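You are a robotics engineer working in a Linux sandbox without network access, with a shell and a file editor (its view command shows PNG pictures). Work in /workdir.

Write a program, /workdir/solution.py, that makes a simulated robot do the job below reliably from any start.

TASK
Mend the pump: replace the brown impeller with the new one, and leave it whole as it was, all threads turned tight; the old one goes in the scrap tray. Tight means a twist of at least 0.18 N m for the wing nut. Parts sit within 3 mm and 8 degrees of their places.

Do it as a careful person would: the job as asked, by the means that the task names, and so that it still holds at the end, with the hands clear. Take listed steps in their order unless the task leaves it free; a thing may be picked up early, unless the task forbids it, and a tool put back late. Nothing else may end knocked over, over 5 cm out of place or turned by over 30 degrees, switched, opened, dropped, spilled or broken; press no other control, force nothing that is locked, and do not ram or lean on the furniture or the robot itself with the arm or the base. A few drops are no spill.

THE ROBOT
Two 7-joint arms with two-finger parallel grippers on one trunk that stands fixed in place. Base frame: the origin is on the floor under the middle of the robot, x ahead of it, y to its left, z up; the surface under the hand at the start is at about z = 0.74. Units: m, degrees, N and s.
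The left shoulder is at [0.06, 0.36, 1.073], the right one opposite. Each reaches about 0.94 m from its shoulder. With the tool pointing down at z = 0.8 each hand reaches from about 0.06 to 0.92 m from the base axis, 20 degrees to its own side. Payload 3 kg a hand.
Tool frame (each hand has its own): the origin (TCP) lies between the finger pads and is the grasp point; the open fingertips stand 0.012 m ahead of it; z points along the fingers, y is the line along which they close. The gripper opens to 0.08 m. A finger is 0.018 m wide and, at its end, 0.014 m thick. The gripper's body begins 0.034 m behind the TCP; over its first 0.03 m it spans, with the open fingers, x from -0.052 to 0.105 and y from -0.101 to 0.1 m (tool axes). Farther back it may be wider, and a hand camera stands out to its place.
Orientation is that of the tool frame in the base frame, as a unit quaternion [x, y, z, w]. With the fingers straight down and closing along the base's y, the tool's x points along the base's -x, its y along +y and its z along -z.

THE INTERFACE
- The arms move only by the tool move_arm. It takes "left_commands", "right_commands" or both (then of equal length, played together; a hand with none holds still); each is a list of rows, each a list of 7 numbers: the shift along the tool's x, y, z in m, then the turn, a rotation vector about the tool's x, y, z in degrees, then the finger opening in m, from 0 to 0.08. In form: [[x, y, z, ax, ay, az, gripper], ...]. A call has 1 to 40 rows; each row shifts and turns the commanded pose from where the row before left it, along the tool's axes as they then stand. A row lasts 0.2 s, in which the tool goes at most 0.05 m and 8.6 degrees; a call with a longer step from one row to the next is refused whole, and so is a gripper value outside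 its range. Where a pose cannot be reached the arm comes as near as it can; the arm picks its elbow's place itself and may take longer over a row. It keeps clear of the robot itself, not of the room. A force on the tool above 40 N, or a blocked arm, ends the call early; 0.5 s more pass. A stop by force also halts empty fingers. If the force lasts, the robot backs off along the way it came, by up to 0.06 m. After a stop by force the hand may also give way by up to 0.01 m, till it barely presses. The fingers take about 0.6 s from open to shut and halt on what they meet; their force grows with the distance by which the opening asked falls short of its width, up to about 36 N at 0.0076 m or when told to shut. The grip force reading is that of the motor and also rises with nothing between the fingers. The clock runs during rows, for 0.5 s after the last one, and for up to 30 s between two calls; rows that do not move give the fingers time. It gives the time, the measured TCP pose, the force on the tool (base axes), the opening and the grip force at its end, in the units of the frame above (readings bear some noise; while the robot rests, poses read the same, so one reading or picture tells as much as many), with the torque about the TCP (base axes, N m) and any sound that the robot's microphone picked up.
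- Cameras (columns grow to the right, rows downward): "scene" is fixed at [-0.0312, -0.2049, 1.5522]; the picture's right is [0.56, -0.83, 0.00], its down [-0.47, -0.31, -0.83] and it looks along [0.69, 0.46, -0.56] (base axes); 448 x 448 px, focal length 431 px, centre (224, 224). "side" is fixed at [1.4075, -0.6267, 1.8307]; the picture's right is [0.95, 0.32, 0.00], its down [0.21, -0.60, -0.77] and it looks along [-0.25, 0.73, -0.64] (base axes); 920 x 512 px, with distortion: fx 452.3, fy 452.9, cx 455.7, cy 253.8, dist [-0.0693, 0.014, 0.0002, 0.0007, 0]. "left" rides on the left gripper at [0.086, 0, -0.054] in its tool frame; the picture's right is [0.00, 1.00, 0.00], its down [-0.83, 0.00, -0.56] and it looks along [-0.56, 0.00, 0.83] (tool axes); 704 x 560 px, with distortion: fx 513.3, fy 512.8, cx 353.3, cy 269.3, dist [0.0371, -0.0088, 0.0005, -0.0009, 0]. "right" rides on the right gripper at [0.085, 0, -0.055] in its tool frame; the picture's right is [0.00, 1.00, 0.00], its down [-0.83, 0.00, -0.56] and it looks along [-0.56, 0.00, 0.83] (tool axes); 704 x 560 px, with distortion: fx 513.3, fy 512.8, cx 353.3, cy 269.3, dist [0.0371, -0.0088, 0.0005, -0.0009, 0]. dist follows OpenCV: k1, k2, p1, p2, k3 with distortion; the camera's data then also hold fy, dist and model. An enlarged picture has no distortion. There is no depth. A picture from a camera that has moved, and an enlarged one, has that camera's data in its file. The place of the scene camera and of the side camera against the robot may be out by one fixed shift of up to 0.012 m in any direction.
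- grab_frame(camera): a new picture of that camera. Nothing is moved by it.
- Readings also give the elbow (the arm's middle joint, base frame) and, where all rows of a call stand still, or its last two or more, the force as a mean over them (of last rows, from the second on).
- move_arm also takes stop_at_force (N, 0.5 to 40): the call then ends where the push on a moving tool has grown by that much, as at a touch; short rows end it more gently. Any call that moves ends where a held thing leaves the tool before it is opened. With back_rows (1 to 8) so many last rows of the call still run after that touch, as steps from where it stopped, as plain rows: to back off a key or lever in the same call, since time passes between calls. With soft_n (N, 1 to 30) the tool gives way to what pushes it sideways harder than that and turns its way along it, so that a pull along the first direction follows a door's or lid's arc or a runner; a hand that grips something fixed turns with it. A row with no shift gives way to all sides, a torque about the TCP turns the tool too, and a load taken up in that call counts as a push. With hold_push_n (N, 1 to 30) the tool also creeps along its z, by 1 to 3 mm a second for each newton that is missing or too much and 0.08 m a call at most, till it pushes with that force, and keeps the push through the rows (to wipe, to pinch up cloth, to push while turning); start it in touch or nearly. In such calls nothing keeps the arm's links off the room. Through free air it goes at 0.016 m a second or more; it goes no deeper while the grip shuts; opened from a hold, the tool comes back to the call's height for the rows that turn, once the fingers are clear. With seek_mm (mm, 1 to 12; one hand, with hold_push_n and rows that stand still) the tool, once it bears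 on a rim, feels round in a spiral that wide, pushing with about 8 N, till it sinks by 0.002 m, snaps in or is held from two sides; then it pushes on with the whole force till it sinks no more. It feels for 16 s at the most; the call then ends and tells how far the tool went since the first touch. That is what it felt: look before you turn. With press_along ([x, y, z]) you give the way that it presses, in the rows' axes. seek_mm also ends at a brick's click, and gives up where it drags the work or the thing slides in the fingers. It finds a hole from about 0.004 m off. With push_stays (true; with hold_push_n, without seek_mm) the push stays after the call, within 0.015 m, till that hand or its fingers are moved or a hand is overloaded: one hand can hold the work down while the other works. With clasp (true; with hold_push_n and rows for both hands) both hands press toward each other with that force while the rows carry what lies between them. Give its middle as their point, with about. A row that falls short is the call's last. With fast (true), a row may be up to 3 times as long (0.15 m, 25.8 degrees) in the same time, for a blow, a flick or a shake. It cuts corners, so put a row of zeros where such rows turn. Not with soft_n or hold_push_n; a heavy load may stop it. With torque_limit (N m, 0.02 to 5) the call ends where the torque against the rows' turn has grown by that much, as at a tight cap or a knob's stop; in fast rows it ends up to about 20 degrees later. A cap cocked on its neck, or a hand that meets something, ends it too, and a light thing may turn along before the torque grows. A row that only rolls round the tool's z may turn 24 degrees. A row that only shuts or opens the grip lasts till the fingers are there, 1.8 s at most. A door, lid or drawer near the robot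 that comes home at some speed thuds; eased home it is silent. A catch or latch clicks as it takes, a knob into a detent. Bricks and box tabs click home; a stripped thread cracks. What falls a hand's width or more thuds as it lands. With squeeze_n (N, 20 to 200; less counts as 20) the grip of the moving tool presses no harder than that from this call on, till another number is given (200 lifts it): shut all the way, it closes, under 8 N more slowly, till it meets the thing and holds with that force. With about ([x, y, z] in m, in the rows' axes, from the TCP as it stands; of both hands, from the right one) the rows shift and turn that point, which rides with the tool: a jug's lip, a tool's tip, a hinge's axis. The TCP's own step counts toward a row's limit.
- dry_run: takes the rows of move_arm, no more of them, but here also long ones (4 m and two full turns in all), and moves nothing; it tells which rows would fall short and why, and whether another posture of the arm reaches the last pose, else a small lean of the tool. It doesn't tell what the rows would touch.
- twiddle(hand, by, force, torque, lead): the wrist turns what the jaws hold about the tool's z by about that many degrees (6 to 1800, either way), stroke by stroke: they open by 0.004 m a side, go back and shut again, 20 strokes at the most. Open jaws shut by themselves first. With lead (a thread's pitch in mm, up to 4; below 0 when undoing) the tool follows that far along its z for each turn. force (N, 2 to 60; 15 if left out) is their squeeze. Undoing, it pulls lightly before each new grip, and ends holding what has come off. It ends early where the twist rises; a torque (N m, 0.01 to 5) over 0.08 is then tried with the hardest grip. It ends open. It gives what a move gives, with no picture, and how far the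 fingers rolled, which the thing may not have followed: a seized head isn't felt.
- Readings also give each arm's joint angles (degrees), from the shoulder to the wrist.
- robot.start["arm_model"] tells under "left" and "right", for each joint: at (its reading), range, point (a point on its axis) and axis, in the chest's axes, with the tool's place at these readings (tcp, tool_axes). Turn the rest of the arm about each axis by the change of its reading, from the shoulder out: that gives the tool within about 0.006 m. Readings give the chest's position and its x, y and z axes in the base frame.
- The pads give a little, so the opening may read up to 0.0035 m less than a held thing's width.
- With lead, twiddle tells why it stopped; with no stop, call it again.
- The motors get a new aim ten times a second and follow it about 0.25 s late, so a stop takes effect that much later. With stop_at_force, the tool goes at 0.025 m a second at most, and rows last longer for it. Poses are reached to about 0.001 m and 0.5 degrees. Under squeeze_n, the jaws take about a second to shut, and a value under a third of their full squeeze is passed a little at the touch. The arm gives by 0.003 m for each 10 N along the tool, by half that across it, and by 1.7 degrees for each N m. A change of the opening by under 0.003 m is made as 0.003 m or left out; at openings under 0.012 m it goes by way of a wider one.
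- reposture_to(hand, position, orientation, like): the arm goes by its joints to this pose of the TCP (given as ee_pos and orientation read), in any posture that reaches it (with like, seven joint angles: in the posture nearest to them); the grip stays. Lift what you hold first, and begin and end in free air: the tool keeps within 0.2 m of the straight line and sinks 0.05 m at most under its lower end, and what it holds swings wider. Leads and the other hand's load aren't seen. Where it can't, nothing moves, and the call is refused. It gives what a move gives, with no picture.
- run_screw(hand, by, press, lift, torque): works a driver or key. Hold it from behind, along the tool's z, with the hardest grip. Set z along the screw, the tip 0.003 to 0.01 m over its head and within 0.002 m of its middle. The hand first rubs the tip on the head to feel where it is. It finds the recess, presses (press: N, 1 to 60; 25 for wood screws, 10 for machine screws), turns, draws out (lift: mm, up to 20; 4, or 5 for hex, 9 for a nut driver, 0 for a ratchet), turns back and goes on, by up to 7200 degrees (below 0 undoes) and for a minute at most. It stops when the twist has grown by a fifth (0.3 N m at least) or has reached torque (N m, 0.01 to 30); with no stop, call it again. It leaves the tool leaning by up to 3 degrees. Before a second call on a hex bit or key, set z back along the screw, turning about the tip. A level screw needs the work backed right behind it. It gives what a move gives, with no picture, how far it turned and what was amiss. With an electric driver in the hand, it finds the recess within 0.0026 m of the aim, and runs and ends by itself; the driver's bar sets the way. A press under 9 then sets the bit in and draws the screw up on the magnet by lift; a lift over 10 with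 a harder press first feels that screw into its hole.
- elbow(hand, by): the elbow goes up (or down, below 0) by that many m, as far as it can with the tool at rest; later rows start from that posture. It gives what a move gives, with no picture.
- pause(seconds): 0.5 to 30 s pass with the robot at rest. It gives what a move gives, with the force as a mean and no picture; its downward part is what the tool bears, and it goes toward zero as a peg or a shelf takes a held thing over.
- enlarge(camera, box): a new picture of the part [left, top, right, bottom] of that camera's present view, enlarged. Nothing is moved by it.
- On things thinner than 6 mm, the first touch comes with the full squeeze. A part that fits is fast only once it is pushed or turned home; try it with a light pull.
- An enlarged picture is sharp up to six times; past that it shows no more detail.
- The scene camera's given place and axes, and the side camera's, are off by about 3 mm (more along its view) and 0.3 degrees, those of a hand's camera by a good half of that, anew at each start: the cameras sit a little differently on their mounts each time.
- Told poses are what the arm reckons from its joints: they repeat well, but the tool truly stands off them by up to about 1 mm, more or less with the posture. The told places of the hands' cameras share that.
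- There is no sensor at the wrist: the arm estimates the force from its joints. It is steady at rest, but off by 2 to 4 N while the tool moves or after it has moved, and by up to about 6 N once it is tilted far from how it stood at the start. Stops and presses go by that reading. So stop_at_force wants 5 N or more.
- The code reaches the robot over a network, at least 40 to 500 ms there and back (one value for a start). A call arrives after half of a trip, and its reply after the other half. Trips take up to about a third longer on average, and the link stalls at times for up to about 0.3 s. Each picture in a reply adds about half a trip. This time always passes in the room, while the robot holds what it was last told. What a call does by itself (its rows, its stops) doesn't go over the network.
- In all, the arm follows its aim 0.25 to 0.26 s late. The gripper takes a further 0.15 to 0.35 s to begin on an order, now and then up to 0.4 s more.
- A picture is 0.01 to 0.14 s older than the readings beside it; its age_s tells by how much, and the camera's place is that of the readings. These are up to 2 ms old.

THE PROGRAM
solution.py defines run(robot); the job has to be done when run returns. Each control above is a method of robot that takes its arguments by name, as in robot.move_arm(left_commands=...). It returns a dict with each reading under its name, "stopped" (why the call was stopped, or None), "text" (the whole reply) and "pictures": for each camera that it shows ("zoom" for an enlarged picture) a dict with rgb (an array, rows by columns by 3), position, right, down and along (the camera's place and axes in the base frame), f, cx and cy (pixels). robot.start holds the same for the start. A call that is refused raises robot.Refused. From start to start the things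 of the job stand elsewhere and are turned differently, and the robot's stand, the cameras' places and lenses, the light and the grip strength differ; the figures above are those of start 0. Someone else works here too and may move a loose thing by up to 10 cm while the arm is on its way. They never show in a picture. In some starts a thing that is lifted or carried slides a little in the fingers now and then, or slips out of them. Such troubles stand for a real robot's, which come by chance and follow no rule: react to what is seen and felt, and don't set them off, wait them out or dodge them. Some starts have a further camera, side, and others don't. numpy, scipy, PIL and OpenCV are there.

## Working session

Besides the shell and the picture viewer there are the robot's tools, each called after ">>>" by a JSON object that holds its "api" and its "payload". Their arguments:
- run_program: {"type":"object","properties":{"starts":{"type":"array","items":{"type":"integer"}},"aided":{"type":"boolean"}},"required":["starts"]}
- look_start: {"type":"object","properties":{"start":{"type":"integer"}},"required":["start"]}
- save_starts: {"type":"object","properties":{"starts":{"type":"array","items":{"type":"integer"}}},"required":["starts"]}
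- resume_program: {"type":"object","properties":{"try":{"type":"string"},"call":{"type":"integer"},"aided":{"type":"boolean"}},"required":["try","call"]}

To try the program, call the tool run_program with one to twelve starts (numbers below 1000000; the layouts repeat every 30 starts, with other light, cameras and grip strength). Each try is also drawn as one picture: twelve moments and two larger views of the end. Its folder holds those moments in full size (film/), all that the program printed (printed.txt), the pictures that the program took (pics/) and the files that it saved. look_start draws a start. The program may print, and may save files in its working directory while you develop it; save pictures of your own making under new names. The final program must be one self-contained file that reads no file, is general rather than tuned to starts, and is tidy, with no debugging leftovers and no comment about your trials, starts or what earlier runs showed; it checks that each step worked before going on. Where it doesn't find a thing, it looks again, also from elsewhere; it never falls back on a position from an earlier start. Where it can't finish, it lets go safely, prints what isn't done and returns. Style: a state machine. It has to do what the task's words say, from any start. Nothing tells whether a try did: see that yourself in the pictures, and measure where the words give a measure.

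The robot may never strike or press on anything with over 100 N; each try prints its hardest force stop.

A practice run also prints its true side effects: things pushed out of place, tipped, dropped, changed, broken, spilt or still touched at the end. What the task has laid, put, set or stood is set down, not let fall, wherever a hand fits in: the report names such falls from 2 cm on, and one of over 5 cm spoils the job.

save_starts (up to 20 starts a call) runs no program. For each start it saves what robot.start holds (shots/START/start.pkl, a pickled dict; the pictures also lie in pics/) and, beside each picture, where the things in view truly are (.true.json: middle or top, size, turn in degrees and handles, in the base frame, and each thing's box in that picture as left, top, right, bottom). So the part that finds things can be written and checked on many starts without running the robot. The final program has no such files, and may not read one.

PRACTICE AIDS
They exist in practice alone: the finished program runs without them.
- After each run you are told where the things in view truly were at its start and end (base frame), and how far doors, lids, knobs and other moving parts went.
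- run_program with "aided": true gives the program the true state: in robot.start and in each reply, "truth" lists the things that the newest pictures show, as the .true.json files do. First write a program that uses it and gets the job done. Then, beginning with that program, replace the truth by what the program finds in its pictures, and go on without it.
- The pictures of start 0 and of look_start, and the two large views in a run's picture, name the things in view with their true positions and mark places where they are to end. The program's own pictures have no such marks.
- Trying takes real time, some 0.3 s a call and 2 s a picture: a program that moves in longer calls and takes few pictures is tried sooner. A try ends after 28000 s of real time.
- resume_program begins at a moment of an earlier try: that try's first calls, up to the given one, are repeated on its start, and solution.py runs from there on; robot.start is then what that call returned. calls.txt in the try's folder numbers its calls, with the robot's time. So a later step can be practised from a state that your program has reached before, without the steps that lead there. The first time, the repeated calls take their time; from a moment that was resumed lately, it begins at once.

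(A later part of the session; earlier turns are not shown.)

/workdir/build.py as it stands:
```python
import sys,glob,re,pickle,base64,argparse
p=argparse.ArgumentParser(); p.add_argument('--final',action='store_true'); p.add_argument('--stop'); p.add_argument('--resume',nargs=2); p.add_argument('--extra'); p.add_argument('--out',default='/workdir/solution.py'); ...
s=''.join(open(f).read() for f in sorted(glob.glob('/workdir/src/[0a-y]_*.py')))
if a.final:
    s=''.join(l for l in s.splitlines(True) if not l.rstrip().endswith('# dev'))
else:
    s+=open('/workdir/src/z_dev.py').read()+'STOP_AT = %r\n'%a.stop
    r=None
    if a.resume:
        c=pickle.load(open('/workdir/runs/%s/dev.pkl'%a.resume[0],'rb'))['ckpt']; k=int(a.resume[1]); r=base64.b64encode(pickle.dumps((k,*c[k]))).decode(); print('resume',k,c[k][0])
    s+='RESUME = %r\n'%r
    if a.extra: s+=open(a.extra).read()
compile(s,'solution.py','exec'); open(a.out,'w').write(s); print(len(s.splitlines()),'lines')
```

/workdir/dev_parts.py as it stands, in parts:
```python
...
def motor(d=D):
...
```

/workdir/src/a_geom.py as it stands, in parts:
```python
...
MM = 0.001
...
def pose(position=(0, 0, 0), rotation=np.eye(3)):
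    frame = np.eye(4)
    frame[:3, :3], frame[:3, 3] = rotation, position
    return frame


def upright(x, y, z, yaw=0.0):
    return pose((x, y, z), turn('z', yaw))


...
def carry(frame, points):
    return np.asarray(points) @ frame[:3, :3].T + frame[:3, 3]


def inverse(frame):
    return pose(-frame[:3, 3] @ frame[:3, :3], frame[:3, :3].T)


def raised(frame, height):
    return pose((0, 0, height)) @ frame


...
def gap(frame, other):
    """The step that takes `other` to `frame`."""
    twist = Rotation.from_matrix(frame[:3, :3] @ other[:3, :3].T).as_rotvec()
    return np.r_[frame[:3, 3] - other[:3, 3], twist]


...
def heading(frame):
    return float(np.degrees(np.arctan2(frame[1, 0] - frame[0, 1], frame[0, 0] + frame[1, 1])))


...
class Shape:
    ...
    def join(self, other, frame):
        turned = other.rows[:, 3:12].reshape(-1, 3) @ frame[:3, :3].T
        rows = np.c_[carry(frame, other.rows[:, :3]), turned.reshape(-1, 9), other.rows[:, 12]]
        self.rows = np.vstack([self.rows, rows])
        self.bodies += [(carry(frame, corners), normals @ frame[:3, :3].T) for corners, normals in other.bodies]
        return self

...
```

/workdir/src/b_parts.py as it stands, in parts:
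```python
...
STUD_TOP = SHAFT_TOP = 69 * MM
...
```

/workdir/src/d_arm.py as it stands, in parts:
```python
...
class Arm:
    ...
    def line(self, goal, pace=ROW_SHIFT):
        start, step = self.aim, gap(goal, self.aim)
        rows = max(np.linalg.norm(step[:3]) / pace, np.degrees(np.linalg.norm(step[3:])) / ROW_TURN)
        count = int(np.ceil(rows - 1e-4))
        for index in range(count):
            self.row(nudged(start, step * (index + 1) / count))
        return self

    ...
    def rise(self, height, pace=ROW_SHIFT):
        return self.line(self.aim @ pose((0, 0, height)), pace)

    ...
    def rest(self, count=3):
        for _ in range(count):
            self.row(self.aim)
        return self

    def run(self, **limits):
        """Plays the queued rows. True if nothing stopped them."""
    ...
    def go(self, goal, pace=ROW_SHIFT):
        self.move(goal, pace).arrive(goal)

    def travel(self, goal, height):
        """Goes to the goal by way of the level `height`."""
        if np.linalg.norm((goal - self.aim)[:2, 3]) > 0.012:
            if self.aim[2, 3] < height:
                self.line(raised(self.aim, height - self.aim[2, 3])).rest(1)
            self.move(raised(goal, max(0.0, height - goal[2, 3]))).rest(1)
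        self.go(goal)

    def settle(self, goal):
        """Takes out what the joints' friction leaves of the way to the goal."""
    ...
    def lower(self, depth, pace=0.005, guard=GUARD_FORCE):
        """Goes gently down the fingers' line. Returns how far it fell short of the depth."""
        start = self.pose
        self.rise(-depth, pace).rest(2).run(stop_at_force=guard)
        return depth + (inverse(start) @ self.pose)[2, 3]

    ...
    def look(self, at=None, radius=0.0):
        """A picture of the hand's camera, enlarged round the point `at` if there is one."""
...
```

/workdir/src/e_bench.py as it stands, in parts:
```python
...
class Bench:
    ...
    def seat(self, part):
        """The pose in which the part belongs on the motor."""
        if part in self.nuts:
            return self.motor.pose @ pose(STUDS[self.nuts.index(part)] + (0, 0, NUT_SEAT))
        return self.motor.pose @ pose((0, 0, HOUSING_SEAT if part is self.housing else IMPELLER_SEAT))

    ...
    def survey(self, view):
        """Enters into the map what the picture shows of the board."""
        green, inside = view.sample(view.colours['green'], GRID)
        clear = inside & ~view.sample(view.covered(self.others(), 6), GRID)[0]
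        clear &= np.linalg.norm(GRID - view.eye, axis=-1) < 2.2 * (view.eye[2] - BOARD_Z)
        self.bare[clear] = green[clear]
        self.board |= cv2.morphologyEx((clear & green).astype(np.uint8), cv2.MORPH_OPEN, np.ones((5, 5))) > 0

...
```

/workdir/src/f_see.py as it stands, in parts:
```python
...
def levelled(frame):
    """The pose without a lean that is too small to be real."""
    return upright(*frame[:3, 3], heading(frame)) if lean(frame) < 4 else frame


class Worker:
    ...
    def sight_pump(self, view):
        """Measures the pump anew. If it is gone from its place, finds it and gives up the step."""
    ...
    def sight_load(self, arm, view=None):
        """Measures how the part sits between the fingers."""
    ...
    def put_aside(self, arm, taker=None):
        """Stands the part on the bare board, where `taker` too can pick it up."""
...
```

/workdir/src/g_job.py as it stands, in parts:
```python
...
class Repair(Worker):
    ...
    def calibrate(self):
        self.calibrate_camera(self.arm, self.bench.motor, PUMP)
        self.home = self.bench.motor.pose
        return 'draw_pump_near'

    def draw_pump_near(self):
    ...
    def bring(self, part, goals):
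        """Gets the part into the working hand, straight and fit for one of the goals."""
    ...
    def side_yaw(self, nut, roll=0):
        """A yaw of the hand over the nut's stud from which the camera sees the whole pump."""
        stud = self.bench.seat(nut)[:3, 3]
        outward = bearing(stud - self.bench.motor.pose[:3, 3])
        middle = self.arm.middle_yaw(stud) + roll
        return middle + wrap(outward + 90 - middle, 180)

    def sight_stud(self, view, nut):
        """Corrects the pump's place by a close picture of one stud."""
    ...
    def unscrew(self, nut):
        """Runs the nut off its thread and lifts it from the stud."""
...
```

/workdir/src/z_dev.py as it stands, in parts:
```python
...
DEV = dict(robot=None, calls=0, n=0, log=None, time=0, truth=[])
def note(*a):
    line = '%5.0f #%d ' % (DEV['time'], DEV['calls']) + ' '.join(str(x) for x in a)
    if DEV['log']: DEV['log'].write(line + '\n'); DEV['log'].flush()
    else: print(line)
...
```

```bash
cd /workdir && cat > tmp/x5.py <<'EOF'
def EXTRA(job, state):
    job.survey(); job.calibrate(); job.draw_pump_near()
    arm, bench = job.arm, job.bench
    nut = bench.nuts[2]
    job.unscrew(nut)
    job.put_aside(arm)
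    job.bring(nut, ())
    yaw = job.side_yaw(nut, 55) + heading(nut.grip)
    entry = lambda: upright(*bench.seat(nut)[:2, 3], bench.motor.pose[2, 3] + STUD_TOP, yaw)
    first = True
    for across, aside in [(0, 0), (0, 0), (1.5, 0), (-1.5, 0), (0, 1.5), (0, -1.5), (2, 2), (-2, -2)]:
        job.travel(arm, levelled(raised(entry() @ inverse(nut.grip), 0.05)))
        job.sight_pump(job.look(arm))
        arm.go(raised(entry() @ inverse(nut.grip), 0.012))
        view = arm.look(carry(entry(), (0, 0, 0.008)), 0.022)
        job.sight_stud(view, nut); job.sight_load(arm, view)
        aimed = entry() @ inverse(nut.grip)
        above = raised(aimed, 1.5 * MM) @ pose((across * MM, aside * MM, 0))
        arm.line(above, 0.006).rest(2).run(); arm.settle(above)
        short = arm.lower(5 * MM, 0.0015)
        note('PROBE', across, aside, 'short', round(short * 1000, 1), arm.force, 'at', ((inverse(aimed) @ arm.pose)[:3, 3] * 1000).round(1))
        view = arm.look(carry(entry(), (0, 0, 0.004)), 0.018)
        if short > 1.5 * MM:
            t = DEV['time']
            ok = arm.rest(3).run(hold_push_n=8, seek_mm=4)
            text = [l for l in arm.reading['text'].split('\n') if not re.match(r'(left|right|chest|time)[ _:]', l) and 'truth' not in l[:10]]
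            note('SEEK', ok, round(DEV['time'] - t), 's', arm.force, 'at', ((inverse(aimed) @ arm.pose)[:3, 3] * 1000).round(1), ' | '.join(text)[:420])
            p = arm.pose
            arm.rest(3).run(); note('  after rest', (gap(arm.pose, p)[:3] * 1000).round(1), arm.force)
            arm.aim = arm.pose
            view = arm.look(carry(entry(), (0, 0, 0.004)), 0.018)
        p = arm.pose
        arm.rise(0.012, 0.003).rest(3).run(); note('  after rise', ((inverse(p) @ arm.pose)[:3, 3] * 1000).round(1), arm.force, arm.width)
        arm.aim = arm.pose
import re
EOF
python3 build.py --extra tmp/x5.py
```

```text
1865 lines
```

>>> {"api": "run_program", "payload": {"starts": [15,7], "aided": true}}

```text
start 15: the program ran to its end; ended at 435 s after 227 calls; force stops 0; side effects: pump wing nut3 is still touched; picture: runs/022_start15/film.png
truly, at the start (base frame, m): drain pump motor middle [0.751, -0.089, 0.784], turned -94.0 degrees; impeller middle [0.533, -0.093, 0.759], turned 0.0 degrees; pump housing middle [0.75, -0.089, 0.832], turned -94.0 degrees; wing nut middle [0.8, -0.093, 0.817], turned -94.0 degrees; wing nut middle [0.721, -0.041, 0.817], turned -94.0 degrees; wing nut middle [0.715, -0.133, 0.817], turned -94.0 degrees; scrap tray top [0.735, -0.254, 0.754], turned -90.0 degrees; green parts board middle [0.697, 0.037, 0.745], turned -90.0 degrees; scrap tray middle [0.735, -0.254, 0.761], turned -90.0 degrees; drain pump leaflet middle [0.972, 0.022, 0.873], turned -89.0 degrees
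truly, at the end (base frame, m): drain pump motor middle [0.735, -0.094, 0.784], turned -97.0 degrees; impeller middle [0.532, -0.093, 0.758], turned 0.0 degrees; pump housing middle [0.734, -0.094, 0.832], turned -97.0 degrees; wing nut middle [0.785, -0.1, 0.817], turned -97.0 degrees; wing nut middle [0.708, -0.045, 0.817], turned -97.0 degrees; wing nut middle [0.697, -0.136, 0.835], turned -35.0 degrees; scrap tray top [0.735, -0.254, 0.754], turned -90.0 degrees; scrap tray middle [0.735, -0.254, 0.761], turned -90.0 degrees; green parts board middle [0.697, 0.037, 0.745], turned -90.0 degrees; drain pump leaflet middle [0.972, 0.022, 0.873], turned -89.0 degrees

start 7: the program ran to its end; ended at 290 s after 202 calls; force stops 0; side effects: pump wing nut3 is still touched; picture: runs/022_start7/film.png
truly, at the start (base frame, m): drain pump motor middle [0.622, 0.191, 0.784], turned -93.0 degrees; impeller middle [0.715, -0.088, 0.762], turned 162.0 degrees; pump housing middle [0.621, 0.191, 0.832], turned -93.0 degrees; wing nut middle [0.672, 0.188, 0.817], turned -93.0 degrees; wing nut middle [0.592, 0.238, 0.817], turned -93.0 degrees; wing nut middle [0.586, 0.147, 0.817], turned -93.0 degrees; scrap tray top [0.736, -0.2, 0.754], turned -88.0 degrees; scrap tray middle [0.736, -0.2, 0.761], turned -88.0 degrees; green parts board middle [0.687, 0.089, 0.745], turned -88.0 degrees
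truly, at the end (base frame, m): drain pump motor middle [0.619, 0.192, 0.784], turned -95.0 degrees; impeller middle [0.715, -0.088, 0.762], turned 162.0 degrees; pump housing middle [0.619, 0.192, 0.832], turned -95.0 degrees; wing nut middle [0.669, 0.188, 0.817], turned -95.0 degrees; wing nut middle [0.591, 0.241, 0.817], turned -95.0 degrees; wing nut middle [0.584, 0.149, 0.835], turned -36.0 degrees; scrap tray top [0.736, -0.2, 0.754], turned -88.0 degrees; green parts board middle [0.687, 0.089, 0.745], turned -88.0 degrees; drain pump leaflet middle [0.977, 0.074, 0.873], turned -89.0 degrees; scrap tray middle [0.736, -0.2, 0.761], turned -88.0 degrees
```

```bash
cd /workdir; for s in 15 7; do echo "-- $s"; grep -E "PROBE|SEEK|after|stud \(|load wing| pump \(" runs/022_start$s/log.txt | awk '/PROBE/{p=1} p' | sed 's/  */ /g; s/\[ /[/g; s/ o0.00//' | grep -v "load wing\| pump (" | cut -c1-330; done
```

```text
-- 15
 269 #128 PROBE 0 0 short 4.0 [-2.7 -0.1 7.4] at [-0.1 -0.2 0.1]
 276 #131 SEEK False 7 s [0. 0.8 0.9] at [-1.4 2.8 -6. ] 
 277 #132 after rest [0. 0. 0.] [0. 0.7 0.7]
 280 #134 after rise [0. -0.4 11.3] [0.2 -0.5 0.4] 0.0027
 285 #138 stud (705.1 -133.8 749.8) y-93.8 t0.3 s0.88 n28 v38
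 294 #143 PROBE 0 0 short 3.9 [-2. -1.2 5.8] at [-0.1 -0. 0.4]
 300 #146 SEEK False 6 s [0.2 -0.6 -0.1] at [-0.2 2.1 -6. ] 
 302 #147 after rest [0. 0. 0.] [0.1 -0.3 -0.4]
 305 #149 after rise [0.2 -0.2 11.8] [-0.5 -0.6 0.1] 0.0027
 309 #153 stud (703.0 -133.6 749.7) y-94.7 t0.3 s0.89 n29 v42
 319 #158 PROBE 1.5 0 short 3.3 [-2.4 -0.2 7.3] at [0.8 -1. 0.1]
 326 #161 SEEK False 7 s [-0.3 0.3 1.7] at [-1.7 2.3 -5.9] 
 328 #162 after rest [0. 0. 0.] [-0.4 0.4 1.6]
 331 #164 after rise [-0.2 -0.1 11.5] [0. -0.3 0.2] 0.0027
 335 #168 stud (702.6 -134.5 749.9) y-94.6 t0.3 s0.87 n28 v46
 340 #170 PROBE -1.5 0 short 2.7 [-2.4 -1.9 6.1] at [-1.2 0. -0.8]
 345 #173 SEEK False 5 s [0.5 -0.4 1. ] at [-0.9 1.5 -6.2] 
 346 #174 after rest [0. 0. 0.] [0.4 -0.3 0.9]
 350 #176 after rise [-0. 0.2 11.9] [-0.6 -0.2 0.2] 0.0027
 354 #180 stud (701.9 -134.3 749.9) y-94.8 t0.3 s0.86 n28 v50
 363 #185 PROBE 0 1.5 short -0.2 [1. -3.9 2.9] at [-0.6 1.5 -3.5]
 366 #187 after rise [1. 0.1 11.4] [-1.3 -0.2 0.3] 0.0027
 371 #191 stud (701.9 -134.2 749.9) y-94.9 t0.3 s0.89 n29 v53
 377 #194 PROBE 0 -1.5 short 4.0 [-2.3 -0.1 6.9] at [-0.2 -1.5 0. ]
 384 #197 SEEK False 7 s [1.6 1. 1.9] at [-0.5 3.1 -6.1] 
 386 #198 after rest [0. 0. 0.] [1.3 0.9 2. ]
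 389 #200 after rise [0. -0.2 11.8] [-0.6 -0.3 -1.4] 0.0027
 393 #204 stud (699.5 -134.9 749.8) y-95.5 t0.3 s0.84 n27 v57
 398 #206 PROBE 2 2 short 3.3 [-2.5 -0.2 6. ] at [1.9 1.8 0.1]
 404 #209 SEEK False 7 s [-0.3 -0.4 0.3] at [-0.8 2.5 -6. ] 
 406 #210 after rest [0. 0. 0.] [-0.3 -0.4 0.2]
 409 #212 after rise [0.4 -0.1 11.6] [0. 0.5 -0.8] 0.0027
 414 #216 stud (697.8 -135.4 749.7) y-96.1 t0.3 s0.87 n28 v61
 423 #221 PROBE -2 -2 short 4.0 [-2.8 -1.4 5. ] at [-2.2 -3.1 0.2]
 430 #224 SEEK False 7 s [-0.2 0.4 2.2] at [-0.3 1.4 -5.9] 
 432 #225 after rest [0. 0. 0.] [-0.4 0.6 1.8]
 435 #227 after rise [-0.2 -0.3 11.7] [-0.7 -0.7 -0.4] 0.0027
-- 7
 185 #112 PROBE 0 0 short -0.0 [-1.8 1.5 -0.5] at [-0.5 0.3 -3.9]
 187 #114 after rise [0.4 0.1 12.3] [-1.6 -0.8 0.7] 0.0025
 190 #118 stud (585.8 145.5 749.6) y-93.1 t0.1 s0.98 n32 v33
 197 #123 PROBE 0 0 short 0.6 [-2. 0.1 -0.4] at [-0.5 -0.2 -3.1]
 199 #125 after rise [0.4 -0. 11.9] [-1.3 1.9 1.1] 0.0025
 202 #129 stud (585.9 145.2 749.9) y-93.0 t0.1 s0.98 n32 v36
 205 #131 PROBE 1.5 0 short 4.5 [-3.4 1.6 9.9] at [1.5 0.1 0.6]
 209 #134 SEEK False 4 s [-1.4 1.7 -0.5] at [-1.3 0.7 -5.5] head pan, tilt: [5.2, 55.0]
 210 #135 after rest [0. 0. 0.] [-1.4 1.8 -0.6]
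 212 #137 after rise [-0.2 0.3 12. ] [-2.1 0.1 0.5] 0.0025
 215 #141 stud (585.5 145.8 749.8) y-93.3 t0.1 s0.98 n32 v40
 222 #146 PROBE -1.5 0 short 0.5 [-1.4 0.2 0.5] at [-1.6 0.5 -3. ]
 224 #148 after rise [-0.1 -0.3 11.4] [-1.2 0.3 -0.9] 0.0025
 227 #152 stud (585.3 145.9 749.9) y-93.3 t0.1 s0.97 n32 v43
 230 #154 PROBE 0 1.5 short 2.5 [-4.2 0.6 5.6] at [0.1 1. -0.6]
 236 #157 SEEK False 6 s [-2.8 0.9 1.2] at [-0.7 0.4 -5.6] head pan, tilt: [5.2, 55.0]
 237 #158 after rest [0. 0. 0.] [-2.5 1.2 1.4]
 239 #160 after rise [0.2 0.1 12.1] [-2.8 0.5 0.2] 0.0025
 242 #164 stud (585.3 146.3 749.8) y-93.5 t0.1 s0.97 n32 v47
 249 #169 PROBE 0 -1.5 short 3.4 [-1.1 1.4 7.4] at [0.9 -1. 0.5]
 253 #172 SEEK False 4 s [-2.4 -0.3 0.2] at [-1.5 0.4 -5.4] head pan, tilt: [5.2, 55.0]
 254 #173 after rest [0. 0. 0.] [-2.5 -0.3 0.5]
 256 #175 after rise [0.4 0. 11.7] [-2.5 2.4 -0.4] 0.0025
 260 #179 stud (584.6 146.7 749.8) y-93.9 t0.1 s0.98 n32 v51
 263 #181 PROBE 2 2 short 4.1 [-4.1 1.9 7.6] at [2.3 2.3 0.8]
 269 #184 SEEK False 6 s [-1.8 1. -0.2] at [-1.9 0.7 -5.4] head pan, tilt: [5.2, 55.0]
 270 #185 after rest [0. 0. 0.] [-1.7 0.9 -0.1]
 272 #187 after rise [0.3 0.2 11.9] [-1.7 1.5 0.9] 0.0025
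 275 #191 stud (583.4 148.1 749.8) y-94.6 t0.1 s0.98 n32 v55
 282 #196 PROBE -2 -2 short 3.5 [-5.8 2.1 6.5] at [-2.2 -2.2 0.7]
 287 #199 SEEK False 5 s [-2.4 0.3 -0.9] at [-1.8 0.2 -5.4] head pan, tilt: [5.2, 55.0]
 288 #200 after rest [0. 0. 0.] [-2.5 0.5 -1.1]
 290 #202 after rise [0.3 0.3 11.5] [-2.9 -0.1 -1.1] 0.0025
```

```bash
cd /workdir && grep -E "PROBE|stud|load wing| pump \(|mount" runs/022_start15/log.txt | sed 's/  */ /g; s/\[ /[/g; s/ o0.00//' | awk '/mount/ || $1>240' | head -14 | cut -c1-150; python3 show.py 022_start15 3 440 38 39r 40r
```

```text
 31 #14 mount right (1.3 0.7 2.2) y0.1 t0.2 [0.11 0.2 0.1 ]
 253 #120 load wing nut 3 (-0.1 0.9 -24.8) y-179.8 t0.4 s0.92 n71 v32
 258 #122 pump (737.7 -89.1 750.0) y-93.9 t0.3 s0.80 n375 v33
 261 #124 stud (706.2 -132.8 749.7) y-93.9 t0.3 s0.82 n27 v34
 261 #124 stud moved [0.18 0.22 0. ]
 261 #124 load wing nut 3 (-0.4 0.8 -24.5) y179.8 t1.0 s0.94 n73 v34
 269 #128 PROBE 0 0 short 4.0 [-2.7 -0.1 7.4] at [-0.1 -0.2 0.1]
 282 #136 pump (736.8 -90.0 750.0) y-93.8 t0.3 s0.80 n380 v37
 285 #138 stud (705.1 -133.8 749.8) y-93.8 t0.3 s0.88 n28 v38
 285 #138 stud moved [-0.01 0.11 0.01]
 285 #138 load wing nut 3 (-0.4 0.9 -24.3) y179.5 t1.4 s0.94 n69 v38
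 294 #143 PROBE 0 0 short 3.9 [-2. -1.2 5.8] at [-0.1 -0. 0.4]
 307 #151 pump (735.8 -90.3 749.9) y-94.6 t0.3 s0.80 n379 v41
 309 #153 stud (703.0 -133.6 749.7) y-94.7 t0.3 s0.89 n29 v42
```

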